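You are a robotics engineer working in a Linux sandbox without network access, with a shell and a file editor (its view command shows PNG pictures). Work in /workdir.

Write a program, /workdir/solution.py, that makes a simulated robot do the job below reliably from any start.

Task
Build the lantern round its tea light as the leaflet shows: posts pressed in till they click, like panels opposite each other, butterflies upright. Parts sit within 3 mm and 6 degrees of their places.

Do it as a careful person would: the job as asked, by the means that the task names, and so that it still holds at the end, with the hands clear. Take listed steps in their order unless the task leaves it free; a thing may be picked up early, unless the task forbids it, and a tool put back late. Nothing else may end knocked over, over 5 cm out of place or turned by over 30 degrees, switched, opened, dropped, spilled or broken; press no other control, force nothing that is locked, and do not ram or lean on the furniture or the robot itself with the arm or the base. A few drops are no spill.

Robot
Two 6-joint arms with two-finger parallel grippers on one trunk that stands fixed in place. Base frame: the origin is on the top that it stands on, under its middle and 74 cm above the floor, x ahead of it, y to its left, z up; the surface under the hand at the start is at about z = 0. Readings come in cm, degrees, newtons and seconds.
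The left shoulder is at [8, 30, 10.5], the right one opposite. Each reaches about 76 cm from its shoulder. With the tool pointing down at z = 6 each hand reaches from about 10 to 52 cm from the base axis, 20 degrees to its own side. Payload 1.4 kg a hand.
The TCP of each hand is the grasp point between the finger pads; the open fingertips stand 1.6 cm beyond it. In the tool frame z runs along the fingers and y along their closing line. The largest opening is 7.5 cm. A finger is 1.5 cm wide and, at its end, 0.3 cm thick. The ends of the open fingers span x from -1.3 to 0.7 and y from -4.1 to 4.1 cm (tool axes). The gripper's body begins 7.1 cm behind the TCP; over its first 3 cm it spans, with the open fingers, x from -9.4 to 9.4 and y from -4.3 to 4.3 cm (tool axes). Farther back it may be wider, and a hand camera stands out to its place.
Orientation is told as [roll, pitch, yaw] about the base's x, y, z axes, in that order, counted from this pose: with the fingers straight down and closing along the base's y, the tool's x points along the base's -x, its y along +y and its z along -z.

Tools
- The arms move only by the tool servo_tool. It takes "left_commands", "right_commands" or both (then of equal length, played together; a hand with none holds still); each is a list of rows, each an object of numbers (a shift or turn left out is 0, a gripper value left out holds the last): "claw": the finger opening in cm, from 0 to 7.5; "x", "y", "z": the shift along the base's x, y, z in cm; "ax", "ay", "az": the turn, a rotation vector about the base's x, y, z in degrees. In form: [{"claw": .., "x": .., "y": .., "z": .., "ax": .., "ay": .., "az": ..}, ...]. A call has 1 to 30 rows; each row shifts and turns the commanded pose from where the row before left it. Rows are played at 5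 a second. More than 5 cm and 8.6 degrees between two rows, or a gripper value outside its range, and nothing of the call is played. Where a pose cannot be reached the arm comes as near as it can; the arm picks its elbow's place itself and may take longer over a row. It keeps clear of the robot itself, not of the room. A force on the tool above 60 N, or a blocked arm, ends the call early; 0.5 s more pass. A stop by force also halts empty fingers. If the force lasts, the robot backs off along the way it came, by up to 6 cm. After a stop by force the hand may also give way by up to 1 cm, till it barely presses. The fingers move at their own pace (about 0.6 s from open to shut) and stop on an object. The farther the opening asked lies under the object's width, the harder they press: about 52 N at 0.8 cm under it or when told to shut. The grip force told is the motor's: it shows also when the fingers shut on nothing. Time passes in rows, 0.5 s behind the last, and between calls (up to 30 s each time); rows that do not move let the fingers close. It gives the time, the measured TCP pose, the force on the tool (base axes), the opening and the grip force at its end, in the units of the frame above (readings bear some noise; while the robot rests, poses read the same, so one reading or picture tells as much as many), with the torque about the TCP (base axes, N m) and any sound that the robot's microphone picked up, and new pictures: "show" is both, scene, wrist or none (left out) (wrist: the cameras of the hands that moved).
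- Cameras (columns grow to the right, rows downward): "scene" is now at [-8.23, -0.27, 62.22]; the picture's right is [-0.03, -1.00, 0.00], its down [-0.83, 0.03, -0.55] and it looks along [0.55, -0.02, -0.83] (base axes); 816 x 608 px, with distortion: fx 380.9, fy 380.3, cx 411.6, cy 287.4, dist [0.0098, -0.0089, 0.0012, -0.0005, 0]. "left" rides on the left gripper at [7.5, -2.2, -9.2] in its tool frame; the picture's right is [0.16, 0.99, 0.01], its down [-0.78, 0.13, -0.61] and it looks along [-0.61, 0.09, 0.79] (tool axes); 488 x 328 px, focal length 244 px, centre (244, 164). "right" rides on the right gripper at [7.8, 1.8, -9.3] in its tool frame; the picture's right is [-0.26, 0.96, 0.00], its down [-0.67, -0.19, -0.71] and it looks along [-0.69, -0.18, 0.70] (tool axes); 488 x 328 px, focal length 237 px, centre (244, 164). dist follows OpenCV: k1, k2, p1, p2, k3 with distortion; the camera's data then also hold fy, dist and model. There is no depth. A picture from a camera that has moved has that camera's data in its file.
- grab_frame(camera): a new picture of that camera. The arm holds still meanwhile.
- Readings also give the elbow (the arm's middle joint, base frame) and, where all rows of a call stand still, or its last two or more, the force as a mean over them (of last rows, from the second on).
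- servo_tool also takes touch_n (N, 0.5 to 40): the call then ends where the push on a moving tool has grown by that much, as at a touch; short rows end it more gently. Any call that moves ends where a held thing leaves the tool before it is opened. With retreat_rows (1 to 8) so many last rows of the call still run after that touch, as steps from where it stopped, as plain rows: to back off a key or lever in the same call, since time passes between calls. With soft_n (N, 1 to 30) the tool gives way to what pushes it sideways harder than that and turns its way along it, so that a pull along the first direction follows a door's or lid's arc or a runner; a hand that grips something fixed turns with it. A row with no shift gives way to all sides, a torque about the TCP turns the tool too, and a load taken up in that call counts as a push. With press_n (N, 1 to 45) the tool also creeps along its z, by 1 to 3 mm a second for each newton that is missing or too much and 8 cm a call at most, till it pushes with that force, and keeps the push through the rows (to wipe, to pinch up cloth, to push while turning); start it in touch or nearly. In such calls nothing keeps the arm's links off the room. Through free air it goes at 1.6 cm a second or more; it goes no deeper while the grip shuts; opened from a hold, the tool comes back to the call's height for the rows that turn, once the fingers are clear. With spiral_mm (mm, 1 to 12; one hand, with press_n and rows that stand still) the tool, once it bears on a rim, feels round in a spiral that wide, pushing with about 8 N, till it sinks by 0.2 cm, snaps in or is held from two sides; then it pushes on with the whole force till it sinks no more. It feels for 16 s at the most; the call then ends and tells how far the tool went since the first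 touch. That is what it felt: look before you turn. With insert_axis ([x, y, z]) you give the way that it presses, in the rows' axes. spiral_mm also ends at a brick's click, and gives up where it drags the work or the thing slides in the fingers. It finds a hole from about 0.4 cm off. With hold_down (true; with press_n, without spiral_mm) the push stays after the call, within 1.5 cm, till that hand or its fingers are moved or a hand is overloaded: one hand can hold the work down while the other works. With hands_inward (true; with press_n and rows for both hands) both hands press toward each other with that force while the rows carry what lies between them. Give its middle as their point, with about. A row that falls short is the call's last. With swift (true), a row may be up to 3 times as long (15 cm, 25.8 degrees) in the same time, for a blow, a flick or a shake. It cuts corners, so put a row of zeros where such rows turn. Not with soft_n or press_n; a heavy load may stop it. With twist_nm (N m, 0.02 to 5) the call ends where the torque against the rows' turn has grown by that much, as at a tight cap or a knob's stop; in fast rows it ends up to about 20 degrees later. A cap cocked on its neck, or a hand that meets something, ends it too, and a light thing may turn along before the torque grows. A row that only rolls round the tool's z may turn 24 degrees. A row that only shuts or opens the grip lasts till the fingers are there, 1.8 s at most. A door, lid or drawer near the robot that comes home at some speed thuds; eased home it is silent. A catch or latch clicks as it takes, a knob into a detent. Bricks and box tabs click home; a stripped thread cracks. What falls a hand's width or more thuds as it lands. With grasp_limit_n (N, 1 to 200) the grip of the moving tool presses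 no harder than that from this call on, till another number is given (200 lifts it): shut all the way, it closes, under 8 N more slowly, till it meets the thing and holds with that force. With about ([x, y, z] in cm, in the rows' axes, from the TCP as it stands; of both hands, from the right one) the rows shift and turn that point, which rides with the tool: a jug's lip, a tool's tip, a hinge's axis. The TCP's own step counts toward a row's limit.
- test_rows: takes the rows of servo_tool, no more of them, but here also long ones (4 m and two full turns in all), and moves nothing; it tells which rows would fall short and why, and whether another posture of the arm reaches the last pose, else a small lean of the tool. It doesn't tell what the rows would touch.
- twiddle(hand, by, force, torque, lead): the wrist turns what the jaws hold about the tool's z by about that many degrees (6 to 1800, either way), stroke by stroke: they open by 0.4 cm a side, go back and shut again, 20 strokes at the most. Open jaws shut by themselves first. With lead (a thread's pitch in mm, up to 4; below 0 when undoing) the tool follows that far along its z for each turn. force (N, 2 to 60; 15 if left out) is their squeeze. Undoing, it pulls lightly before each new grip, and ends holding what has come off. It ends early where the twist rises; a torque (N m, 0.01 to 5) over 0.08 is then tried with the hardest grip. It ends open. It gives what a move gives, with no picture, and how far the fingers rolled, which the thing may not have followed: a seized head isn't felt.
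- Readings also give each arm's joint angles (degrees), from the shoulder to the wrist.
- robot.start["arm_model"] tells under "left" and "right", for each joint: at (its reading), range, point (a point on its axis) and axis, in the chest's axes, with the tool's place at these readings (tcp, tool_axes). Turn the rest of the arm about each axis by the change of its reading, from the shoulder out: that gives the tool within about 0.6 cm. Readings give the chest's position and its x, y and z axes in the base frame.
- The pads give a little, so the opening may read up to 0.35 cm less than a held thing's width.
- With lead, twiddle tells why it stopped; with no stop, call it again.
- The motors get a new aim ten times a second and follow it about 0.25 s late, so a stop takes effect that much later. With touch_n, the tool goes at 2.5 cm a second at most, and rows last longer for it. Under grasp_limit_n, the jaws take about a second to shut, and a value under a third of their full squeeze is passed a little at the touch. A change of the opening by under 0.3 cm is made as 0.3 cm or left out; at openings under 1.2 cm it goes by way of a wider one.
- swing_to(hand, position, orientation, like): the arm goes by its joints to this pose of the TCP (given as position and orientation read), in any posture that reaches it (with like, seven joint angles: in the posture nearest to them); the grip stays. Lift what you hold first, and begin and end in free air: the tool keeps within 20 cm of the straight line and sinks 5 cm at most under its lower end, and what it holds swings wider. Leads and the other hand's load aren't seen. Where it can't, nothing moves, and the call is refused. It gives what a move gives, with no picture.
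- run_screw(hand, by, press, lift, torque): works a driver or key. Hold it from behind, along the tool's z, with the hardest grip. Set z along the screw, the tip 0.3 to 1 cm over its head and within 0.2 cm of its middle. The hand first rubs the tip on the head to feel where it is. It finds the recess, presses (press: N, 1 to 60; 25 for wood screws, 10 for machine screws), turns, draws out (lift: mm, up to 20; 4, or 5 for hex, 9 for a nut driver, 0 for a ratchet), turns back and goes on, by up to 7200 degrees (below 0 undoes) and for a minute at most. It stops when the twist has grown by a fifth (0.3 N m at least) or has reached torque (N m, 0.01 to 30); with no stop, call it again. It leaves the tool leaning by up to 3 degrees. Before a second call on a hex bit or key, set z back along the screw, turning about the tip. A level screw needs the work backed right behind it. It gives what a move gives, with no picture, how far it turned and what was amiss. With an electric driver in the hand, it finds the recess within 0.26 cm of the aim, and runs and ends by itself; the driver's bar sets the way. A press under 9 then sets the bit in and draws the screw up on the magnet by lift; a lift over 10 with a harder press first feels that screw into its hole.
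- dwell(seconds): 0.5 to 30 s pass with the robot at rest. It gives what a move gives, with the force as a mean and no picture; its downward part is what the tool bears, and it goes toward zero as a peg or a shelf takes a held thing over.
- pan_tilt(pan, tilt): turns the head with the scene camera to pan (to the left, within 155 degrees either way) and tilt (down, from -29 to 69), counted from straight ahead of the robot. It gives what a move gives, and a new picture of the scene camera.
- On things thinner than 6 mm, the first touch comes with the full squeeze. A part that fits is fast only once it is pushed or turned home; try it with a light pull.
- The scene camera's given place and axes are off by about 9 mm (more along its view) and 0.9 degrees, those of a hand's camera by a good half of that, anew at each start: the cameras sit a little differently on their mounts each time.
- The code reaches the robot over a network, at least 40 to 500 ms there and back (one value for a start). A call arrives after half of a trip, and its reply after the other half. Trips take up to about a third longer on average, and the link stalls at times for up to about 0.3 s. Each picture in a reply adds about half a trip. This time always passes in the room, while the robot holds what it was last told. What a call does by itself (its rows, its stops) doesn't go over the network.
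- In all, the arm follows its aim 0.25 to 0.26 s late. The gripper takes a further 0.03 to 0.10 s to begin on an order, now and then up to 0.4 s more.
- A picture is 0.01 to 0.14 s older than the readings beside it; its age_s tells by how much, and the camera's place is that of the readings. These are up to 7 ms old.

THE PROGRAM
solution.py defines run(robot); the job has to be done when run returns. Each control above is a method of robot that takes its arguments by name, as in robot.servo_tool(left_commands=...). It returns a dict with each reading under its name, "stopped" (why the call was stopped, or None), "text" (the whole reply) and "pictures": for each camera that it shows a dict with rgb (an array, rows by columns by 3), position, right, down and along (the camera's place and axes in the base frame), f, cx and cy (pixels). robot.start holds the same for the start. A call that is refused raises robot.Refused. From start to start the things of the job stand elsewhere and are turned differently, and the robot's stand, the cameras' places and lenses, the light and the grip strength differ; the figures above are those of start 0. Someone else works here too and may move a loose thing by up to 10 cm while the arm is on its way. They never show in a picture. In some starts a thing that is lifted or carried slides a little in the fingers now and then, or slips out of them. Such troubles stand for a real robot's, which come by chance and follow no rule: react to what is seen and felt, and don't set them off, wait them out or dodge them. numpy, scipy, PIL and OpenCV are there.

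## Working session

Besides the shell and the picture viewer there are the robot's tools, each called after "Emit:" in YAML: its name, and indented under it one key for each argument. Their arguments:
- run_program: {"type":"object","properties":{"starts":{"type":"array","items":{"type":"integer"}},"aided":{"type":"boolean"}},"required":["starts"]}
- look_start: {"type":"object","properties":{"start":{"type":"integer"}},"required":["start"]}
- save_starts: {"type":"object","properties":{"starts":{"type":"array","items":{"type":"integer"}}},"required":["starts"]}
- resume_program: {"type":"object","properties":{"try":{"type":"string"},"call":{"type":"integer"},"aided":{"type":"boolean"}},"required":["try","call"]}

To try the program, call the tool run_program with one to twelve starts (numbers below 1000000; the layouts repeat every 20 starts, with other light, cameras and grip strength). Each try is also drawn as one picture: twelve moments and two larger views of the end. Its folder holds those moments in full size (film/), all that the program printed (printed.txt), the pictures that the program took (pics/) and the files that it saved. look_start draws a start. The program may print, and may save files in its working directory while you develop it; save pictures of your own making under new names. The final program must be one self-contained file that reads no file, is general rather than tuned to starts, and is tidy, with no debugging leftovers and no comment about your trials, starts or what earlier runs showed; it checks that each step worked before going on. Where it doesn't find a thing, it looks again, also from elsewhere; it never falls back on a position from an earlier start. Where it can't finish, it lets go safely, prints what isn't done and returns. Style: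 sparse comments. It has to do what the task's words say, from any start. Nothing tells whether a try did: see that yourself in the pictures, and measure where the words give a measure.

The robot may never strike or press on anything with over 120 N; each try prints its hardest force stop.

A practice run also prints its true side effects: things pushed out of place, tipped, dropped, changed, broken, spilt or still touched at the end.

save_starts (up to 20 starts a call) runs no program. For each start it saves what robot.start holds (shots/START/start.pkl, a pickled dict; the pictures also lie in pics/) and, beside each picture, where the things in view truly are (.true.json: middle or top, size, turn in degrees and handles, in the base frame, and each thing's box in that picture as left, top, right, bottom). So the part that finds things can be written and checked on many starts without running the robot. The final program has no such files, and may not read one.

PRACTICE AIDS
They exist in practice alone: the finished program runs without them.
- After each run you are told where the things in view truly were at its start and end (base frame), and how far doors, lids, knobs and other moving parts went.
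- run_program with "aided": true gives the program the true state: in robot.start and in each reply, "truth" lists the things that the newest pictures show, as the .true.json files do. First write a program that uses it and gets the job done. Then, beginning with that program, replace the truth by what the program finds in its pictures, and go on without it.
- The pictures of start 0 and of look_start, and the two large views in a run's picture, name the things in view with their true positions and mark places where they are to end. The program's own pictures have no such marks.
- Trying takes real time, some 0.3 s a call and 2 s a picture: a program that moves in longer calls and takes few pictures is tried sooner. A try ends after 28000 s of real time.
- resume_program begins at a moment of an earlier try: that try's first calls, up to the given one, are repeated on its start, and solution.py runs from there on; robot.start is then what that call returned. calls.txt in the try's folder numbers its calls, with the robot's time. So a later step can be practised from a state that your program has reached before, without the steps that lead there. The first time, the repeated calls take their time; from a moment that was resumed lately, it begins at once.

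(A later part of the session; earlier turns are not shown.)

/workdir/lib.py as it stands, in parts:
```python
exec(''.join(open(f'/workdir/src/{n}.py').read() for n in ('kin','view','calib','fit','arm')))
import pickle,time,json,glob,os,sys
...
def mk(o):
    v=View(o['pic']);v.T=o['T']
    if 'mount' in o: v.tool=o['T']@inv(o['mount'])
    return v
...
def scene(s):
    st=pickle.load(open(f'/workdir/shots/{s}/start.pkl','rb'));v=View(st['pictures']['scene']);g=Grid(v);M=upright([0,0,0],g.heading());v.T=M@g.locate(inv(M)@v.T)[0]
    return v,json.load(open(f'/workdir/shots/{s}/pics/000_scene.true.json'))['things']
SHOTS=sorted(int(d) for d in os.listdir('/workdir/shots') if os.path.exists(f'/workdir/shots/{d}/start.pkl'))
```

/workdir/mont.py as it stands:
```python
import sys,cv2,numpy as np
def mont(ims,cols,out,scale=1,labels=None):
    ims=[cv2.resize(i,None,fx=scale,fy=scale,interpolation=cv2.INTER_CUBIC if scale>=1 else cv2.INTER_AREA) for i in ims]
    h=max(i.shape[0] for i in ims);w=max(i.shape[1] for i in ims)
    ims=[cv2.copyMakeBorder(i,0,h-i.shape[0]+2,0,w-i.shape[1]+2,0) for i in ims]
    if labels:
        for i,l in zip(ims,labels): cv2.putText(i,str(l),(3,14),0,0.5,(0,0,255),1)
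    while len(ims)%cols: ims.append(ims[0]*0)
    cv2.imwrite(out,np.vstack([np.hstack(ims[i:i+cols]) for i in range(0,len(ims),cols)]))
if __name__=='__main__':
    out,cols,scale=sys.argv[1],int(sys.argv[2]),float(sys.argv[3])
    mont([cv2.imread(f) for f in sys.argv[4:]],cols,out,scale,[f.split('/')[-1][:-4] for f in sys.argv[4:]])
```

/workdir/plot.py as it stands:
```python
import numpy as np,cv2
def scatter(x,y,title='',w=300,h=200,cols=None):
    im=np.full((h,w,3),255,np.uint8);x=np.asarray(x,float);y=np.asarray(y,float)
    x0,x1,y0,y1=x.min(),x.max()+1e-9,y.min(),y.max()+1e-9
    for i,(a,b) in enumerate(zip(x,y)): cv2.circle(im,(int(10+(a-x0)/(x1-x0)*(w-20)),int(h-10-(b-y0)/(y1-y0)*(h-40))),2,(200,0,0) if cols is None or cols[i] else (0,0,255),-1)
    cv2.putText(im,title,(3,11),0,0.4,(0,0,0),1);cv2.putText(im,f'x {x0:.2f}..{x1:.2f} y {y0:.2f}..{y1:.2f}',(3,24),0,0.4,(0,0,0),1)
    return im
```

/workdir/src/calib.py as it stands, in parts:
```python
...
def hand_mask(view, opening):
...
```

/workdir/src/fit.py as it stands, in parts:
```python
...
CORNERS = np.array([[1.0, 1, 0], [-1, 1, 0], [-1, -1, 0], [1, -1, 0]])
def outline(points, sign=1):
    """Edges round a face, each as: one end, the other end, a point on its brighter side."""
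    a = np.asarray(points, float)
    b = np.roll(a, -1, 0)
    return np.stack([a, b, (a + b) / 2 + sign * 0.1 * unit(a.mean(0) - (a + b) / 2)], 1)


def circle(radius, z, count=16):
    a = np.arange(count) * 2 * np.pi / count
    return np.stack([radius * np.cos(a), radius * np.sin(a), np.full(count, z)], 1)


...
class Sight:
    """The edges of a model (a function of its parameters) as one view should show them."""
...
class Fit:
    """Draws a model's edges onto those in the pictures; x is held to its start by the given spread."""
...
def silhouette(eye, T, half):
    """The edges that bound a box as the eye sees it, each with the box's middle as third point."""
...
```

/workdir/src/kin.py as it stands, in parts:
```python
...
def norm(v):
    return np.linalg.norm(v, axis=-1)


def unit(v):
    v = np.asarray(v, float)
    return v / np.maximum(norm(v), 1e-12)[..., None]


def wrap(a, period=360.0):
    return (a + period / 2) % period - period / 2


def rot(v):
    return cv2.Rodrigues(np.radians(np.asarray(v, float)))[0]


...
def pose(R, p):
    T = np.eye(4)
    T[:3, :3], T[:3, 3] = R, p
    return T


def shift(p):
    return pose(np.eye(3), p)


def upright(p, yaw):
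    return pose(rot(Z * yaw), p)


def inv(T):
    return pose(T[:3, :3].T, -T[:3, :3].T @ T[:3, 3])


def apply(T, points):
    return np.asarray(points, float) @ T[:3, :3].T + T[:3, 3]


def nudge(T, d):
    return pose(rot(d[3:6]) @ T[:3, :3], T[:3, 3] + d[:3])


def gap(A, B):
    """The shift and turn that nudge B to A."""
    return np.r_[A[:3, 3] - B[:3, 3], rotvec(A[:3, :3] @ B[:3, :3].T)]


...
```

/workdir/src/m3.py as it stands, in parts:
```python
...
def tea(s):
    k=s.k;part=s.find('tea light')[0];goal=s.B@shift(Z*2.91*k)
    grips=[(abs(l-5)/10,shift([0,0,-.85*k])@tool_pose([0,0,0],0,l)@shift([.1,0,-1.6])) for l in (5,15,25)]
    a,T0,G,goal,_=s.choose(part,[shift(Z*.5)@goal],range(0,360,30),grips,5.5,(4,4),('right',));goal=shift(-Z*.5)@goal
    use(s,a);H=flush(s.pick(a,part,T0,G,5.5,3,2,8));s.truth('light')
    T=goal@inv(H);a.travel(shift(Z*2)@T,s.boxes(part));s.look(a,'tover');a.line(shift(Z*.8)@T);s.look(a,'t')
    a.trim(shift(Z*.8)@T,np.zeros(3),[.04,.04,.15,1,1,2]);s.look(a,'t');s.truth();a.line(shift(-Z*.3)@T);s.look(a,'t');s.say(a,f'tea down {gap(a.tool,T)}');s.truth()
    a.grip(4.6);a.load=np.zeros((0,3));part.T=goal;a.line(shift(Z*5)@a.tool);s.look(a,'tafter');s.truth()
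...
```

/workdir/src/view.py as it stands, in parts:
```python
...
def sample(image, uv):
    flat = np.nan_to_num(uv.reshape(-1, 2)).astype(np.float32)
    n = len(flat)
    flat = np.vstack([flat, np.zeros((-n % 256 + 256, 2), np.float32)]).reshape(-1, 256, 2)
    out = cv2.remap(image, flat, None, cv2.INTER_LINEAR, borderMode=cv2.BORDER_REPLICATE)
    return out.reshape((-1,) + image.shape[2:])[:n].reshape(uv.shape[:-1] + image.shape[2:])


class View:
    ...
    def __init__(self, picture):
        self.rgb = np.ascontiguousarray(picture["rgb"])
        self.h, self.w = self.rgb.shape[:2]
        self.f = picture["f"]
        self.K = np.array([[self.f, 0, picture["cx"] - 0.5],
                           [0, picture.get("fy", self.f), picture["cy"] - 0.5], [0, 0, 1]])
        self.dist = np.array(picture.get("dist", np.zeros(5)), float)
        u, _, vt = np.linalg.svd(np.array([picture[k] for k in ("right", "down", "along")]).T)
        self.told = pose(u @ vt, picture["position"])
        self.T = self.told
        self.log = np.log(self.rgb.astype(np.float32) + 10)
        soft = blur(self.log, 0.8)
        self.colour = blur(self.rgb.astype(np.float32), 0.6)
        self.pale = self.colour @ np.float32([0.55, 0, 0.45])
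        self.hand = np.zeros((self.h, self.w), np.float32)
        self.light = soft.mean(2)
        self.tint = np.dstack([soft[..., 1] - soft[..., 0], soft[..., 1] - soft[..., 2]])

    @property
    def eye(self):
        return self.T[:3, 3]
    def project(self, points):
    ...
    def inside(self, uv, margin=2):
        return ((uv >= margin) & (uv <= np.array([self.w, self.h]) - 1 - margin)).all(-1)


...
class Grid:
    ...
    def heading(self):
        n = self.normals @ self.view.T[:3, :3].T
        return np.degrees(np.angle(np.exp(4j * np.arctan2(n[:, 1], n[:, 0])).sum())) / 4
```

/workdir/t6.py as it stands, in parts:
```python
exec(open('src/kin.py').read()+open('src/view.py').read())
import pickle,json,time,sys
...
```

View /workdir/v/a.png

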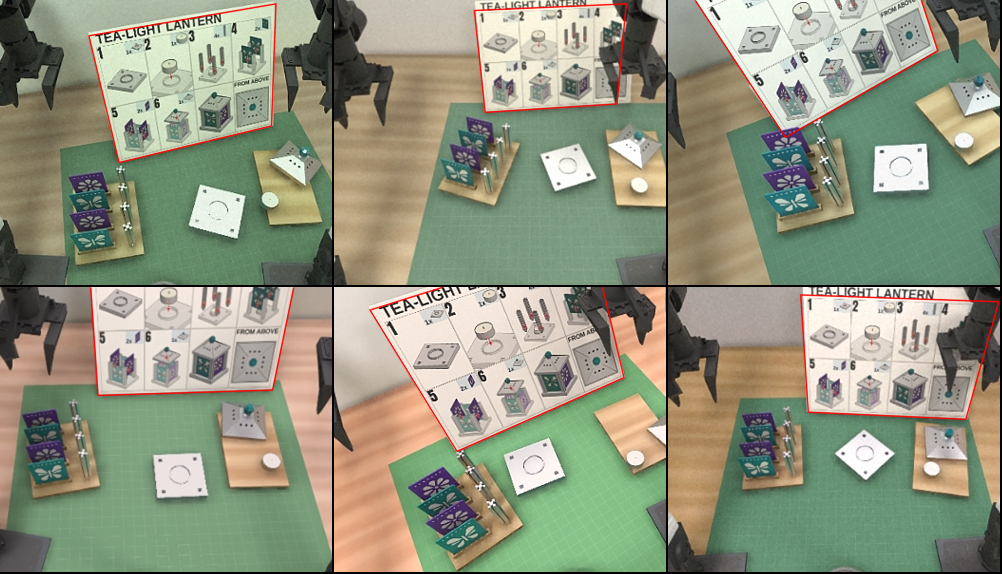

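Emit:
save_starts:
  starts: [20,21,22,23,24,25,26,27,28,29,30,31,32,33,34,35,36,37,39]

```text
shots/20: start.pkl, pics/000_scene.true.json, pics/000_right.true.json, pics/000_left.true.json
shots/21: start.pkl, pics/000_scene.true.json, pics/000_right.true.json, pics/000_left.true.json
shots/22: start.pkl, pics/000_scene.true.json, pics/000_right.true.json, pics/000_left.true.json
shots/23: start.pkl, pics/000_scene.true.json, pics/000_right.true.json, pics/000_left.true.json
shots/24: start.pkl, pics/000_scene.true.json, pics/000_right.true.json, pics/000_left.true.json
shots/25: start.pkl, pics/000_scene.true.json, pics/000_right.true.json, pics/000_left.true.json
shots/26: start.pkl, pics/000_scene.true.json, pics/000_right.true.json, pics/000_left.true.json
shots/27: start.pkl, pics/000_scene.true.json, pics/000_right.true.json, pics/000_left.true.json
shots/28: start.pkl, pics/000_scene.true.json, pics/000_right.true.json, pics/000_left.true.json
shots/29: start.pkl, pics/000_scene.true.json, pics/000_right.true.json, pics/000_left.true.json
shots/30: start.pkl, pics/000_scene.true.json, pics/000_right.true.json, pics/000_left.true.json
shots/31: start.pkl, pics/000_scene.true.json, pics/000_right.true.json, pics/000_left.true.json
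shots/32: start.pkl, pics/000_scene.true.json, pics/000_right.true.json, pics/000_left.true.json
shots/33: start.pkl, pics/000_scene.true.json, pics/000_right.true.json, pics/000_left.true.json
shots/34: start.pkl, pics/000_scene.true.json, pics/000_right.true.json, pics/000_left.true.json
shots/35: start.pkl, pics/000_scene.true.json, pics/000_right.true.json, pics/000_left.true.json
shots/36: start.pkl, pics/000_scene.true.json, pics/000_right.true.json, pics/000_left.true.json
shots/37: start.pkl, pics/000_scene.true.json, pics/000_right.true.json, pics/000_left.true.json
shots/39: start.pkl, pics/000_scene.true.json, pics/000_right.true.json, pics/000_left.true.json
```

Emit:
save_starts:
  starts: [40,41,42,43,44,45,46,47,48,49,50,51,52,53,54,55,56,57,59,38]

```text
shots/40: start.pkl, pics/000_scene.true.json, pics/000_right.true.json, pics/000_left.true.json
shots/41: start.pkl, pics/000_scene.true.json, pics/000_right.true.json, pics/000_left.true.json
shots/42: start.pkl, pics/000_scene.true.json, pics/000_right.true.json, pics/000_left.true.json
shots/43: start.pkl, pics/000_scene.true.json, pics/000_right.true.json, pics/000_left.true.json
shots/44: start.pkl, pics/000_scene.true.json, pics/000_right.true.json, pics/000_left.true.json
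shots/45: start.pkl, pics/000_scene.true.json, pics/000_right.true.json, pics/000_left.true.json
shots/46: start.pkl, pics/000_scene.true.json, pics/000_right.true.json, pics/000_left.true.json
shots/47: start.pkl, pics/000_scene.true.json, pics/000_right.true.json, pics/000_left.true.json
shots/48: start.pkl, pics/000_scene.true.json, pics/000_right.true.json, pics/000_left.true.json
shots/49: start.pkl, pics/000_scene.true.json, pics/000_right.true.json, pics/000_left.true.json
shots/50: start.pkl, pics/000_scene.true.json, pics/000_right.true.json, pics/000_left.true.json
shots/51: start.pkl, pics/000_scene.true.json, pics/000_right.true.json, pics/000_left.true.json
shots/52: start.pkl, pics/000_scene.true.json, pics/000_right.true.json, pics/000_left.true.json
shots/53: start.pkl, pics/000_scene.true.json, pics/000_right.true.json, pics/000_left.true.json
shots/54: start.pkl, pics/000_scene.true.json, pics/000_right.true.json, pics/000_left.true.json
shots/55: start.pkl, pics/000_scene.true.json, pics/000_right.true.json, pics/000_left.true.json
shots/56: start.pkl, pics/000_scene.true.json, pics/000_right.true.json, pics/000_left.true.json
shots/57: start.pkl, pics/000_scene.true.json, pics/000_right.true.json, pics/000_left.true.json
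start 59: the simulator could not run this start; take another
start 38: the simulator could not run this start; take another
```

```bash
cd /workdir && python3 - <<'EOF'
s=open('src/view.py').read()
s=s.replace('''        self.pale = self.colour @ np.float32([0.55, 0, 0.45])
''','''        self.pale = self.colour @ np.float32([0.55, 0, 0.45])
        self.blue = self.colour @ np.float32([0, 0, 1])
        self.wood = self.colour @ np.float32([1, -0.3, -0.7])
        self.teal = self.colour @ np.float32([-1.3, 0.5, 0.5])
        self.purple = self.colour @ np.float32([0.35, -1.15, 0.65])
        self.dyed = np.maximum(self.teal, self.purple)
''').replace('''soft[..., 1] - soft[..., 2]])
''','''soft[..., 1] - soft[..., 2]])
        self.grey = -100 * norm(self.tint)
''')
open('src/view.py','w').write(s)
EOF
cat > src/things.py <<'EOF'
# ---------------------------------------------------------------- the things of the kit

BASE_TOP, SOCKET = 1.41, 3.64
POST_LENGTH, POST_HALF, PEG_LENGTH, PEG_HALF = 9.6, 0.648, 0.89, 0.36
POST_TOP = BASE_TOP + POST_LENGTH - PEG_LENGTH
PANEL_HALF = np.array([3.3, 0.1, 4.125])
EAVES, KNOB = 4.52, 0.95


def quartered(edges):
    return np.vstack([apply(upright([0, 0, 0], yaw), edges) for yaw in (0, 90, 180, 270)])


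class Thing:
    """A rigid thing at pose T, k times its nominal size. Parts have T at the middle of their top."""

    name, solids, turns, cell = "", (), (0,), 0.2
    spread = (0.5, 0.5, 0.002, 0.01, 0.01, 4)

    def __init__(self, T, k=1.0):
        self.T, self.k = T, k
        self.parts = []

    def edges(self, eye):
        """Pairs of a picture's feature and the edges that show in it, in the thing's frame."""
        return []

    def marks(self, eye):
        """Pairs of a feature and of points (brighter, darker) that tell the thing from afar."""
        marks = []
        for feature, edges in self.edges(eye):
            pairs = []
            for a, b, c in edges:
                across = unit(c - a - unit(b - a) * ((c - a) @ unit(b - a))) * 1.6 * self.cell
                n = min(8, int(norm(b - a) / (5 * self.cell)) + 1)
                pairs += [[p + across, p - across] for p in np.linspace(a, b, 2 * n + 1)[1::2]]
            marks.append((feature, np.array(pairs)))
        return marks

    def boxes(self, margin=0.0, T=None):
        T = self.T if T is None else T
        return [(T @ shift(np.multiply(at, self.k)), np.multiply(half, self.k) + margin) for at, half in self.solids]

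    def move(self, T):
        for part in self.parts:
            part.T = T @ inv(self.T) @ part.T
        self.T = T

    def scan(self, views, span, turns=None, count=1, T=None):
        """Slides and turns the thing about T; gives the best scores with their poses."""
        T, turns = self.T if T is None else T, self.turns if turns is None else turns
        n, planes = int(span / self.cell), {}
        poses = [nudge(T, np.r_[np.zeros(5), turn]) for turn in turns]
        marks = [[(view, feature, apply(P, pairs * self.k)) for view in views
                  for feature, pairs in self.marks(apply(inv(P), view.eye) / self.k)] for P in poses]
        rim = 2 + int(max(np.abs(m[2] - T[:3, 3])[..., :2].max() for row in marks for m in row) / self.cell)
        ground = np.dstack([*np.mgrid[-n - rim:n + rim + 1, -n - rim:n + rim + 1], np.zeros((2 * (n + rim) + 1,) * 2)])

        def patch(view, feature, point):
            i, j, level = np.round((point - T[:3, 3]) / self.cell).astype(int)
            if (view, feature, level) not in planes:
                uv = view.project(T[:3, 3] + (ground + Z * level) * self.cell)
                clear = view.inside(uv) & (sample(view.hand, uv) < 0.5)
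                planes[view, feature, level] = np.where(clear, sample(getattr(view, feature), uv), np.nan)
            return planes[view, feature, level][rim + i:rim + i + 2 * n + 1, rim + j:rim + j + 2 * n + 1]

        scores = np.zeros((len(poses), 2 * n + 1, 2 * n + 1), np.float32)
        for score, row in zip(scores, marks):
            for view, feature, pairs in row:
                for bright, dark in pairs:
                    d = np.nan_to_num(patch(view, feature, bright) - patch(view, feature, dark), copy=False)
                    score += d / (np.abs(d) + 20)
            score /= sum(len(m[2]) for m in row)
        best, found = scores.max(0), []
        for _ in range(count):
            i, j = np.unravel_index(np.argmax(best), best.shape)
            found.append((best[i, j], shift(np.array([i - n, j - n, 0]) * self.cell) @ poses[scores[:, i, j].argmax()]))
            cv2.circle(best, (int(j), int(i)), 12, -1, -1)
        return found

    def fit(self, views, T=None, hiding=(), spread=None, reaches=(4, 3, 2, 1.5, 1.5), pivot=(0, 0, 0), scaling=1e-5):
        """Draws the thing's edges, begun at T, onto the pictures; the result holds the pose T and size k."""
        T, pivot = self.T if T is None else T, np.asarray(pivot, float)

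        def place(x):
            return T @ shift(pivot) @ pose(rot(x[3:6]), x[:3]) @ shift(-pivot)

        sights = [Sight(view, lambda x, edges=edges: apply(place(x), edges * x[6]), getattr(view, feature),
                        lambda x: [*hiding, *self.boxes(-0.08, place(x))] + [
                            box for part in self.parts for box in part.boxes(-0.03, place(x) @ inv(self.T) @ part.T)])
                  for view in views for feature, edges in self.edges(apply(inv(T), view.eye) / self.k)]
        fit = Fit(sights, np.r_[np.zeros(6), self.k], [*(self.spread if spread is None else spread), scaling], reaches)
        fit.T, fit.k = place(fit.x), fit.x[6]
        return fit


class Leaflet(Thing):
    name, turns, cell = "leaflet", range(-40, 41, 2), 0.5
    LEAN = pose(rot(Y * 29.5), [0, 0, 0])

    def edges(self, eye):
        edges = apply(self.LEAN, outline([[0, 20.2, 14], [0, 20.2, 0], [0, 0, 0], [0, -20.2, 0], [0, -20.2, 14]])[:4])
        return [("blue", edges), ("grey", edges)]

    def boxes(self, margin=0.0, T=None):
        return [((self.T if T is None else T) @ self.LEAN @ shift([5, 0, 15]), np.array([5, 22, 15]) + margin)]


class Lantern(Thing):
    name, turns = "base", range(0, 90, 4)
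    solids = [([0, 0, BASE_TOP / 2], [5, 5, BASE_TOP / 2])]

    def edges(self, eye):
        posts = [inv(self.T) @ part.T for part in self.parts if isinstance(part, Post)]
        edges = [outline(CORNERS * 5 + Z * BASE_TOP)]
        edges += [outline(CORNERS * 0.39 + corner * SOCKET + Z * BASE_TOP, -1) for corner in CORNERS
                  if all(corner @ T[:3, 3] < SOCKET for T in posts)]
        return [("pale", np.vstack(edges))] + [("blue", apply(pose(T[:3, :3], T[:3, 3] / self.k), Post.TOP))
                                               for T in posts]


class Rack(Thing):
    name, turns, cell = "rack", range(0, 360, 4), 0.3
    solids = [([0, 0, 0.6], [6.72, 8.44, 0.6])]
    ROWS = (-6.05, -2.02, 2.02, 6.05)

    def edges(self, eye):
        return [("wood", silhouette(eye, shift(self.solids[0][0]), self.solids[0][1]))]

    def marks(self, eye):
        dyed = [[[x, y, 8.8], [4.56, y + x / 4, 1.2]] for y in self.ROWS for x in (-5.1, -3.2, -1.4, 0.5)]
        tops = [[[4.56, y, 9.96], [4.56 + x, y, 9.96]] for y in self.ROWS for x in (-1.2, 1.2)]
        return super().marks(eye) + [("dyed", np.array(dyed)), ("blue", np.array(tops))]


class Post(Thing):
    name, turns, cell = "post", range(0, 90, 9), 0.07
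    solids = [([0, 0, -POST_LENGTH / 2], [POST_HALF, POST_HALF, POST_LENGTH / 2])]
    TOP = quartered([[[0.64, 0.27, 0], [0.64, 0.64, 0], [0.3, 0.3, 0]], [[0.27, 0.64, 0], [0.64, 0.64, 0], [0.3, 0.3, 0]],
                     [[0.3, 0.27, 0], [0.64, 0.27, 0], [0.6, 0.6, 0]], [[0.27, 0.3, 0], [0.27, 0.64, 0], [0.6, 0.6, 0]],
                     [[0.3, -0.27, 0], [0.3, 0.27, 0], [0, 0, 0]]])

    def edges(self, eye):
        return [("blue", self.TOP)]


class Panel(Thing):
    turns, cell = range(-8, 9, 2), 0.1
    solids = [(-Z * PANEL_HALF, PANEL_HALF)]

    def __init__(self, T, k, colour):
        super().__init__(T, k)
        self.colour, self.name = colour, colour + " panel"

    def edges(self, eye):
        return [(self.colour, silhouette(eye, shift(-Z * PANEL_HALF), PANEL_HALF))]


class TeaLight(Thing):
    name = "tea light"
    solids = [([0, 0, -0.75], [1.82, 1.82, 0.75])]

    def edges(self, eye):
        return [("blue", outline(circle(1.79, 0, 20)))]

    def marks(self, eye):
        rim = super().marks(eye)[0][1]
        return [("blue", rim), ("grey", rim), ("pale", rim * [[0.4], [1.05]])]


class Roof(Thing):
    name, turns = "roof", range(0, 90, 6)
    solids = [([0, 0, -4.93], [4.71, 4.71, 0.42]), ([0, 0, -4], [3.1, 3.1, 0.55]), ([0, 0, -2.9], [1.44, 1.44, 0.53]),
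              ([0, 0, -1.1], [0.95, 0.95, 1.1])]
    SLOPE = unit([3.265, 0, -2.15])
    DOTS = np.array([[2.59, y, 1.396 - EAVES] for y in (-1.15, 0, 1.15)])

    def edges(self, eye):
        eaves, top, ring = CORNERS * 4.71 - Z * EAVES, CORNERS * 1.445 + Z * (2.15 - EAVES), circle(0.25, 0, 8)
        dots = np.vstack([outline(dot + ring[:, :1] * self.SLOPE + ring[:, 1:2] * Y, -1) for dot in self.DOTS])
        frame = np.vstack([outline(eaves), outline(top), np.stack([eaves, top, 0 * top], 1)])
        return [("colour", frame), ("pale", quartered(dots))]

    def marks(self, eye):
        side = unit(np.cross(eye, Z))
        disc = circle(1, 0, 12)[:, :2] @ [side, unit(np.cross(eye, side))]
        knob = np.stack([0.45 * disc, 1.45 * disc], 1) - Z * KNOB
        eaves = quartered([[[4.1, y, 0.4 - EAVES], [5.5, y, -EAVES]] for y in (-3.3, -1.1, 1.1, 3.3)])
        return [("teal", knob), ("pale", knob[:, ::-1]), ("grey", eaves)]


EOF
sed -i "s/'fit','arm')/'fit','things','arm')/" lib.py
cat > t24.py <<'EOF'
from lib import *
from multiprocessing import Pool
cv2.setNumThreads(1)
def one(s):
    t0=time.time();v,T=scene(s);tr=lambda n:([t for t in T if t['name'].endswith(n)]+[None])[0]
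    o=f'{s:2d}'
    B=Lantern(shift([27,0,0]));c=B.scan([v],26,count=2);f=B.fit([v],c[0][1],scaling=.04);t=tr('base')
    yaw=wrap(heading(f.T)-t['yaw'],90);W=upright(f.T[:3,3],yaw)@shift([-t['centre'][0],-t['centre'][1],0]);k=f.k
    o+=f" base {c[0][0]:.2f} {c[1][0]:.2f} sh {f.share:.2f} {B.fit([v],c[1][1],scaling=.04).share:.2f} k {k*10-t['size'][0]:+.2f} d {norm(f.T[:2,3]-t['centre'][:2]):.1f}"
    for th,n,span,per in ((Rack(shift([27,10,0]),k),'rack',22,360),(TeaLight(shift([27,-10,2.55]),k),'light',32,1),(Roof(shift([27,-10,6.4]),k),'lantern roof',32,90),(Leaflet(shift([45,0,0])),'leaflet',22,90)):
        c=th.scan([v],span,count=2);t=tr(n)
        if t is None: o+=f' | hidden {c[0][0]:.2f}';continue
        p=np.array(t['centre'])
        if n=='leaflet': p=apply(upright(p,t['yaw']),[0,-t['size'][1]/2,0])
        o+=f" | {c[0][0]:.2f} {c[1][0]:.2f} d {norm(c[0][1][:2,3]-apply(W,p)[:2]):.1f} {wrap(heading(c[0][1])-yaw-t['yaw'],per):+.0f}"
    return o+f' {time.time()-t0:.0f}s'
if __name__=='__main__':
    for o in Pool(2).imap(one,SHOTS): print(o)
EOF
OMP_NUM_THREADS=1 python3 t24.py
```

```text
 0 base 0.86 0.37 sh 0.98 0.43 k +0.07 d 2.2 | 0.60 0.38 d 0.2 -1 | 0.75 0.45 d 0.1 +0 | 0.67 0.55 d 0.4 -1 | 0.54 0.38 d 1.4 -1 1s
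 1 base 0.85 0.37 sh 0.96 0.54 k +0.06 d 0.4 | 0.59 0.39 d 0.4 +0 | 0.72 0.47 d 0.0 +0 | 0.56 0.51 d 16.0 -17 | 0.64 0.38 d 0.6 +0 1s
 2 base 0.86 0.38 sh 0.98 0.43 k -0.00 d 0.9 | 0.63 0.36 d 0.2 -1 | 0.74 0.45 d 0.2 -0 | 0.57 0.56 d 12.8 +8 | 0.57 0.35 d 0.1 -0 1s
 3 base 0.84 0.32 sh 0.97 0.45 k +0.10 d 1.3 | 0.60 0.38 d 0.2 -1 | 0.71 0.50 d 0.1 +0 | 0.70 0.57 d 0.3 +2 | 0.68 0.41 d 0.1 +1 1s
 4 base 0.86 0.42 sh 0.98 0.49 k +0.04 d 2.3 | 0.56 0.34 d 0.3 -0 | 0.72 0.42 d 0.1 -0 | 0.67 0.55 d 0.5 +4 | 0.68 0.40 d 0.4 +1 1s
 5 base 0.85 0.35 sh 0.98 0.41 k +0.04 d 0.7 | 0.62 0.35 d 0.2 +0 | 0.59 0.40 d 0.4 +0 | 0.65 0.54 d 0.4 -6 | 0.55 0.38 d 1.6 +0 1s
 6 base 0.84 0.36 sh 0.98 0.45 k +0.08 d 1.5 | 0.62 0.40 d 0.2 -2 | 0.74 0.42 d 0.2 -0 | 0.71 0.55 d 0.4 -2 | 0.59 0.34 d 0.2 -2 1s
 7 base 0.83 0.33 sh 0.97 0.50 k +0.08 d 1.4 | 0.59 0.34 d 0.1 -2 | 0.70 0.46 d 0.3 +0 | 0.65 0.51 d 0.4 -3 | 0.57 0.35 d 0.2 +0 1s
 8 base 0.85 0.37 sh 0.98 0.25 k +0.04 d 1.9 | 0.67 0.35 d 0.2 -0 | 0.45 0.42 d 40.6 -0 | 0.59 0.58 d 0.8 +1 | 0.64 0.41 d 0.5 -1 1s
 9 base 0.84 0.34 sh 0.98 0.37 k +0.04 d 0.2 | 0.57 0.33 d 0.1 -0 | 0.75 0.45 d 0.3 -0 | 0.66 0.58 d 0.2 -2 | 0.57 0.31 d 0.2 -0 1s
10 base 0.83 0.36 sh 0.97 0.47 k +0.09 d 0.6 | 0.60 0.32 d 0.1 +2 | 0.73 0.42 d 0.0 -0 | 0.62 0.57 d 0.8 -1 | 0.72 0.42 d 0.3 -0 1s
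11 base 0.83 0.35 sh 0.98 0.51 k +0.08 d 1.4 | 0.61 0.36 d 0.1 +2 | 0.71 0.46 d 0.1 +0 | 0.69 0.56 d 0.1 -6 | 0.61 0.41 d 0.4 -1 1s
12 base 0.85 0.35 sh 0.98 0.51 k +0.06 d 1.1 | 0.61 0.35 d 0.3 +0 | 0.69 0.47 d 0.1 +0 | 0.66 0.58 d 0.4 +2 | 0.69 0.41 d 0.5 -3 1s
13 base 0.82 0.37 sh 0.97 0.58 k +0.08 d 1.1 | 0.54 0.32 d 0.6 +0 | 0.72 0.45 d 0.1 +0 | 0.67 0.58 d 0.4 +9 | 0.66 0.39 d 0.5 +0 1s
14 base 0.86 0.39 sh 0.98 0.62 k +0.03 d 1.6 | 0.66 0.40 d 0.1 +1 | 0.73 0.42 d 0.2 -0 | 0.69 0.58 d 0.3 +3 | 0.69 0.38 d 0.3 +1 1s
15 base 0.85 0.37 sh 0.97 0.54 k +0.01 d 1.7 | 0.61 0.38 d 0.2 -1 | 0.71 0.46 d 0.1 -0 | 0.63 0.59 d 0.7 +2 | 0.60 0.44 d 1.5 -1 1s
16 base 0.85 0.35 sh 0.97 0.50 k +0.05 d 0.8 | 0.60 0.35 d 0.2 +0 | 0.73 0.54 d 0.0 +0 | 0.70 0.52 d 0.2 +1 | 0.68 0.45 d 0.1 -1 1s
17 base 0.83 0.39 sh 0.98 0.46 k +0.05 d 0.2 | 0.60 0.36 d 0.1 -0 | 0.72 0.46 d 0.0 -0 | 0.66 0.57 d 0.4 -1 | 0.64 0.36 d 0.4 -0 1s
19 base 0.86 0.39 sh 0.98 0.59 k +0.09 d 0.9 | 0.61 0.36 d 0.1 +1 | 0.72 0.48 d 0.2 -0 | 0.66 0.55 d 0.2 +8 | 0.55 0.44 d 1.3 +1 1s
20 base 0.85 0.36 sh 0.98 0.50 k +0.08 d 1.0 | 0.63 0.37 d 0.1 +1 | 0.71 0.46 d 0.1 -0 | 0.69 0.55 d 0.3 +1 | 0.59 0.41 d 1.1 +1 1s
21 base 0.80 0.36 sh 0.98 0.51 k +0.07 d 0.7 | 0.65 0.39 d 0.4 -1 | 0.71 0.50 d 0.2 +0 | 0.61 0.53 d 16.0 -18 | 0.65 0.37 d 0.4 +1 1s
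22 base 0.85 0.37 sh 0.98 0.42 k -0.00 d 2.6 | 0.60 0.33 d 0.3 +0 | 0.73 0.48 d 0.2 +0 | 0.57 0.55 d 12.9 -9 | 0.65 0.39 d 0.4 +1 1s
23 base 0.84 0.32 sh 0.98 0.48 k +0.05 d 1.8 | 0.55 0.37 d 0.4 -1 | 0.72 0.48 d 0.2 +0 | 0.70 0.57 d 0.3 +2 | 0.60 0.39 d 0.3 -1 1s
24 base 0.86 0.41 sh 0.98 0.57 k -0.01 d 1.2 | 0.58 0.34 d 0.2 -1 | 0.74 0.40 d 0.1 +0 | 0.68 0.56 d 0.4 +3 | 0.62 0.38 d 0.4 -2 1s
25 base 0.85 0.44 sh 0.98 0.48 k +0.07 d 0.8 | 0.59 0.35 d 0.3 -0 | 0.59 0.41 d 0.3 -0 | 0.63 0.53 d 0.3 -6 | 0.55 0.40 d 1.4 -0 1s
26 base 0.81 0.34 sh 0.98 0.51 k +0.10 d 2.0 | 0.57 0.34 d 0.2 +1 | 0.69 0.40 d 0.1 -0 | 0.65 0.53 d 0.3 -3 | 0.60 0.35 d 0.3 -1 1s
27 base 0.86 0.33 sh 0.98 0.51 k +0.06 d 1.3 | 0.58 0.38 d 0.1 -2 | 0.71 0.44 d 0.2 +0 | 0.61 0.51 d 0.7 +3 | 0.65 0.42 d 0.2 +0 1s
28 base 0.85 0.37 sh 0.98 0.35 k +0.04 d 0.1 | 0.64 0.34 d 0.2 +3 | 0.45 0.44 d 45.6 +0 | 0.59 0.56 d 18.1 +12 | 0.66 0.40 d 0.2 +0 1s
29 base 0.80 0.33 sh 0.98 0.44 k +0.02 d 0.7 | 0.57 0.33 d 0.1 -2 | 0.74 0.48 d 0.3 +0 | 0.68 0.60 d 0.3 +2 | 0.62 0.36 d 0.3 +0 1s
30 base 0.80 0.34 sh 0.98 0.35 k +0.08 d 0.5 | 0.58 0.33 d 0.2 +0 | 0.74 0.40 d 0.1 +0 | 0.59 0.57 d 0.5 -3 | 0.68 0.42 d 0.3 -2 1s
31 base 0.83 0.33 sh 0.97 0.44 k +0.08 d 1.4 | 0.68 0.41 d 0.1 -2 | 0.72 0.47 d 0.1 +0 | 0.68 0.58 d 0.2 +0 | 0.61 0.36 d 0.4 -1 1s
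32 base 0.86 0.33 sh 0.98 0.55 k +0.07 d 1.4 | 0.63 0.40 d 0.1 -0 | 0.73 0.50 d 0.2 -0 | 0.71 0.59 d 0.3 +2 | 0.70 0.43 d 0.7 -1 1s
33 base 0.85 0.38 sh 0.98 0.56 k +0.08 d 1.7 | 0.58 0.36 d 0.1 +2 | 0.71 0.45 d 0.0 -0 | 0.63 0.56 d 0.2 -1 | 0.64 0.36 d 0.4 -0 1s
34 base 0.84 0.38 sh 0.98 0.60 k +0.03 d 1.9 | 0.65 0.40 d 0.2 +0 | 0.74 0.41 d 0.2 +0 | 0.69 0.58 d 0.4 +1 | 0.64 0.43 d 0.5 +0 1s
35 base 0.83 0.33 sh 0.98 0.32 k +0.03 d 0.5 | 0.53 0.37 d 0.3 -2 | 0.72 0.44 d 0.2 +0 | 0.62 0.56 d 0.5 -5 | 0.55 0.42 d 1.4 -2 1s
36 base 0.83 0.35 sh 0.98 0.53 k +0.01 d 1.4 | 0.61 0.39 d 0.3 -1 | 0.69 0.52 d 0.2 +0 | 0.68 0.52 d 0.2 +0 | 0.59 0.44 d 0.3 -2 1s
37 base 0.81 0.39 sh 0.98 0.44 k +0.04 d 2.2 | 0.60 0.35 d 0.2 +3 | 0.73 0.46 d 0.1 -0 | 0.67 0.58 d 0.1 -2 | 0.63 0.36 d 0.0 -1 1s
39 base 0.84 0.40 sh 0.97 0.64 k +0.09 d 1.2 | 0.59 0.34 d 0.2 -2 | 0.71 0.49 d 0.1 +0 | 0.65 0.53 d 0.3 +5 | 0.59 0.40 d 0.2 +1 1s
40 base 0.86 0.33 sh 0.97 0.64 k +0.05 d 1.0 | 0.56 0.38 d 0.1 +1 | 0.71 0.46 d 0.1 -0 | 0.66 0.53 d 0.4 +1 | 0.54 0.39 d 0.1 +1 1s
41 base 0.85 0.32 sh 0.98 0.51 k +0.08 d 1.1 | 0.64 0.40 d 0.4 -2 | 0.72 0.48 d 0.2 +0 | 0.62 0.53 d 15.9 -19 | 0.72 0.40 d 0.4 +0 1s
42 base 0.86 0.37 sh 0.97 0.43 k +0.00 d 1.5 | 0.60 0.35 d 0.3 -2 | 0.71 0.48 d 0.1 -0 | 0.57 0.54 d 12.8 +25 | 0.69 0.42 d 0.1 +1 1s
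43 base 0.84 0.30 sh 0.98 0.50 k +0.08 d 2.0 | 0.60 0.41 d 0.2 -0 | 0.71 0.51 d 0.2 -0 | 0.68 0.57 d 0.3 +3 | 0.65 0.37 d 0.3 -0 1s
44 base 0.84 0.36 sh 0.97 0.55 k +0.01 d 1.1 | 0.58 0.32 d 0.2 +1 | 0.70 0.40 d 0.1 +0 | 0.67 0.54 d 0.5 +5 | 0.62 0.35 d 0.4 +0 1s
45 base 0.85 0.39 sh 0.97 0.42 k +0.04 d 0.9 | 0.59 0.35 d 0.1 -0 | 0.58 0.40 d 0.2 -0 | 0.65 0.54 d 0.3 -6 | 0.59 0.41 d 1.2 +2 1s
46 base 0.84 0.36 sh 0.98 0.46 k +0.10 d 2.6 | 0.62 0.39 d 0.3 +1 | 0.71 0.48 d 0.1 +0 | 0.66 0.55 d 0.2 +3 | 0.67 0.42 d 0.5 -1 1s
47 base 0.84 0.27 sh 0.97 0.23 k +0.06 d 1.6 | 0.59 0.37 d 0.2 -2 | 0.70 0.48 d 0.2 +0 | 0.63 0.47 d 0.6 +3 | 0.62 0.35 d 0.2 +0 1s
48 base 0.85 0.40 sh 0.98 0.47 k +0.03 d 1.8 | 0.66 0.34 d 0.1 +0 | 0.42 0.39 d 54.9 +0 | 0.56 0.55 d 18.0 +13 | 0.66 0.37 d 0.6 -1 1s
49 base 0.82 0.32 sh 0.97 0.38 k +0.01 d 0.2 | 0.56 0.32 d 0.2 -1 | 0.72 0.43 d 0.2 +0 | 0.65 0.57 d 0.3 -3 | 0.63 0.33 d 0.1 +1 1s
50 base 0.82 0.33 sh 0.97 0.54 k +0.09 d 0.9 | 0.52 0.30 d 0.1 +3 | 0.72 0.41 d 0.1 +0 | 0.58 0.55 d 0.7 +2 | 0.65 0.40 d 0.4 +1 1s
51 base 0.85 0.34 sh 0.97 0.48 k +0.08 d 1.3 | 0.66 0.40 d 0.1 -2 | 0.71 0.44 d 0.2 +0 | 0.68 0.60 d 0.1 -6 | 0.68 0.43 d 0.4 +1 1s
52 base 0.83 0.33 sh 0.97 0.33 k +0.09 d 3.7 | 0.64 0.39 d 0.5 -2 | 0.70 0.51 d 0.0 +0 | 0.67 0.57 d 0.3 +4 | 0.65 0.36 d 0.6 -3 1s
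53 base 0.83 0.35 sh 0.97 0.56 k +0.07 d 1.3 | 0.59 0.37 d 0.3 +0 | 0.71 0.46 d 0.2 +0 | 0.64 0.56 d 0.3 +9 | 0.67 0.36 d 0.4 +0 1s
54 base 0.87 0.38 sh 0.98 0.59 k +0.02 d 1.2 | 0.56 0.37 d 0.6 +1 | 0.73 0.42 d 0.2 +0 | 0.64 0.56 d 0.3 +2 | 0.66 0.38 d 0.4 +1 1s
55 base 0.85 0.37 sh 0.98 0.35 k +0.02 d 0.9 | 0.55 0.37 d 0.4 -0 | 0.72 0.47 d 0.2 -0 | 0.62 0.56 d 0.8 +15 | 0.52 0.37 d 1.4 -0 1s
56 base 0.86 0.34 sh 0.97 0.53 k +0.02 d 1.3 | 0.56 0.35 d 0.4 +0 | 0.73 0.57 d 0.0 +0 | 0.72 0.53 d 0.2 -5 | 0.68 0.46 d 0.4 -1 1s
57 base 0.81 0.40 sh 0.98 0.47 k +0.04 d 0.1 | 0.61 0.41 d 0.3 -1 | 0.77 0.48 d 0.1 +0 | 0.72 0.60 d 0.2 -2 | 0.71 0.39 d 0.3 +1 1s
```

```bash
cd /workdir && python3 - <<'EOF'
s=open('src/things.py').read()
s=s.replace("        poses = [nudge(T, np.r_[np.zeros(5), turn]) for turn in turns]\n","        poses = [pose(rot([*tilt, 0]) @ rot(Z * turn) @ T[:3, :3], T[:3, 3]) for turn in turns for tilt in tilts]\n")
s=s.replace("turns=None, count=1, T=None):","turns=None, count=1, T=None, tilts=((0, 0),)):")
s=s.replace('''        return [("teal", knob), ("pale", knob[:, ::-1]), ("grey", eaves)]
''','''        marks = [("teal", knob), ("pale", knob[:, ::-1]), ("grey", eaves)]
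        dots = quartered([[dot + 0.65 * s * self.SLOPE, dot] for dot in self.DOTS for s in (1, -1)])
        return marks + [("pale", dots)] * int(norm(eye) < 45)
''')
open('src/things.py','w').write(s)
EOF
cat > t25.py <<'EOF'
from lib import *
V=pickle.load(open('v/V.pkl','rb'))
rng=np.random.default_rng(0);R={}
TILTS=[(a,b) for a in (-10,-5,0,5,10) for b in (-10,-5,0,5,10) if a*a+b*b<150]
for s in (0,3,7,17):
    T=V[s,'scene'][0]['truth']
    for h in ('left','right'):
        O=V[s,h][3:];vs=[mk(o) for o in O];W=O[0]['W'];k=O[0]['k']
        for v,o in zip(vs,O): v.hand=hand_mask(v,o['open'])
        things=[]
        for t in T:
            if 'yaw' not in t: continue
            P=W@upright([*t['centre'][:2],t['foot_top_z'][1]],t['yaw']);n=t['name']
            if n.endswith('post'): things.append(Post(P,k))
            if n.endswith('panel'): things.append(Panel(P,k,n.split()[0]))
            if n.endswith('light'): things.append(TeaLight(P,k))
            if n=='lantern roof': things.append(Roof(P,k))
            if n.endswith('rack'): rack=Rack(P@shift(-Z*2.2*k),k)
        for th in things:
            p=th.T[:3,3];hid=[b for o in things+[rack] if o is not th for b in o.boxes(.05)]
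            for v in vs:
                if not(v.inside(v.project(p),35) and sample(v.hand,v.project(p+circle(1.2,0,6))).max()<.5 and norm(v.eye-p)<30 and unit(v.eye-p)[2]>.6): continue
                t0=time.time();T0=upright(p+np.r_[rng.uniform(-.7,.7,2),0],heading(th.T)+rng.uniform(-3,3))
                c=th.scan([v],1.5,T=T0,tilts=TILTS if isinstance(th,Roof) else ((0,0),),count=2)
                sp={Roof:(.5,.5,.7,4,4,4),TeaLight:(.5,.5,.3,.01,.01,.01),Post:(.3,.3,.002,.01,.01,6),Panel:(.3,.3,.002,3,.01,3)}[type(th)]
                f=th.fit([v],c[0][1],hid,sp,(7,5,4,3,2,1.5) if isinstance(th,Roof) else (2.5,2,1.5,1.5) if isinstance(th,Post) else (4,3,2,1.5,1.5))
                g=gap(f.T,th.T@upright([0,0,0],90*round((heading(f.T)-heading(th.T))/90)))
                R.setdefault(type(th).__name__,[]).append(np.r_[s,c[0][0],c[1][0],f.share,f.count,g,norm(v.eye-p),time.time()-t0])
for n,r in R.items():
    r=np.array(r);print(n,len(r));print(np.percentile(r,[0,10,50,90,100],axis=0));print(r[np.argsort(r[:,3])[:4]])
EOF
python3 t25.py
```

```text
Panel 121
[[  0.     0.16   0.12   0.49  42.     0.03  -0.25  -0.    -0.64  -2.18  -3.79  14.23   0.03]
 [  0.     0.27   0.17   0.84  60.     0.06  -0.13  -0.    -0.56   0.03  -0.63  15.6    0.03]
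 [  3.     0.46   0.24   0.9   77.     0.28  -0.03  -0.     0.02   2.71  -0.    19.74   0.03]
 [ 17.     0.6    0.33   0.93  91.     0.41   0.1   -0.     1.19   3.1    0.42  26.35   0.03]
 [ 17.     0.75   0.39   0.95 107.     0.51   1.05   0.     1.56   3.38   1.52  29.8    0.03]]
[[ 3.    0.17  0.16  0.49 56.    0.06  0.33 -0.   -0.56  2.97  0.69 16.84  0.03]
 [17.    0.22  0.22  0.7  58.    0.19  1.05 -0.   -0.18 -2.18 -3.79 25.95  0.03]
 [ 3.    0.16  0.12  0.78 49.    0.08  0.03 -0.   -0.48  2.61 -0.39 29.01  0.03]
 [ 3.    0.2   0.17  0.78 73.    0.06 -0.19 -0.   -0.31  1.89 -0.99 19.82  0.03]]
Post 217
[[ 0.    0.44  0.25  0.46 17.   -0.15 -0.15 -0.   -0.   -0.   -2.69 11.49  0.02]
 [ 0.    0.62  0.32  0.78 24.   -0.09 -0.07 -0.   -0.   -0.   -0.87 14.34  0.02]
 [ 3.    0.79  0.38  0.92 38.    0.06 -0.02 -0.    0.   -0.    0.01 18.81  0.02]
 [17.    0.85  0.45  0.95 58.4   0.15  0.05  0.    0.    0.    0.68 23.38  0.02]
 [17.    0.87  0.56  0.97 85.    0.16  0.08  0.    0.    0.    2.83 26.8   0.02]]
[[ 7.    0.49  0.34  0.46 17.    0.1  -0.07  0.   -0.   -0.   -2.69 17.76  0.02]
 [ 0.    0.44  0.3   0.61 30.    0.15 -0.05  0.   -0.    0.   -0.31 16.86  0.02]
 [ 3.    0.51  0.44  0.66 31.   -0.14  0.06  0.    0.   -0.    0.82 16.65  0.02]
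 [ 3.    0.49  0.36  0.67 22.   -0.04 -0.01 -0.    0.    0.    1.88 19.08  0.02]]
TeaLight 21
[[ 0.    0.66 -1.    0.83 32.   -0.11 -0.07 -0.09 -0.   -0.   -2.8  22.89  0.01]
 [ 0.    0.68 -1.    0.9  40.   -0.09 -0.06 -0.02 -0.   -0.   -2.61 23.04  0.01]
 [ 7.    0.72 -0.14  0.93 41.   -0.04 -0.01 -0.   -0.   -0.    0.05 25.77  0.01]
 [17.    0.77 -0.    0.94 57.    0.    0.1   0.03  0.    0.    2.19 28.28  0.01]
 [17.    0.77  0.08  0.95 60.    0.06  0.13  0.08  0.    0.    2.95 29.29  0.01]]
[[17.    0.66 -1.    0.83 60.    0.03 -0.07 -0.09 -0.   -0.    2.19 25.82  0.01]
 [17.    0.67 -0.06  0.9  47.   -0.03 -0.01 -0.01  0.   -0.   -2.68 27.23  0.01]
 [17.    0.7  -0.07  0.9  57.   -0.04 -0.01  0.02 -0.   -0.   -2.49 23.95  0.01]
 [ 7.    0.71 -0.21  0.91 41.   -0.1   0.1  -0.01  0.    0.   -0.99 24.66  0.01]]
Roof 27
[[  0.     0.42  -1.     0.88 177.    -0.12  -0.15  -0.11  -0.45  -0.36  -0.51  17.46   0.49]
 [  3.     0.51  -1.     0.88 196.4   -0.08   0.02  -0.04  -0.21  -0.27  -0.45  18.41   0.49]
 [  7.     0.59   0.13   0.94 304.    -0.05   0.05  -0.01  -0.01  -0.08   0.01  23.95   0.51]
 [ 17.     0.67   0.21   0.96 351.8    0.09   0.09   0.05   0.19   0.12   0.81  26.9    0.52]
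 [ 17.     0.74   0.23   0.97 393.     0.11   0.11   0.07   0.39   0.42   0.87  28.67   0.52]]
[[ 17.     0.53   0.21   0.88 322.    -0.05   0.05   0.     0.03  -0.14  -0.    23.86   0.52]
 [  7.     0.53   0.1    0.88 202.    -0.06   0.05   0.05  -0.25   0.42  -0.51  26.48   0.5 ]
 [ 17.     0.51   0.04   0.88 224.    -0.07   0.05  -0.02  -0.11  -0.25   0.01  18.39   0.51]
 [ 17.     0.51  -1.     0.88 274.    -0.04   0.03  -0.01   0.16   0.04   0.06  21.13   0.5 ]]
```

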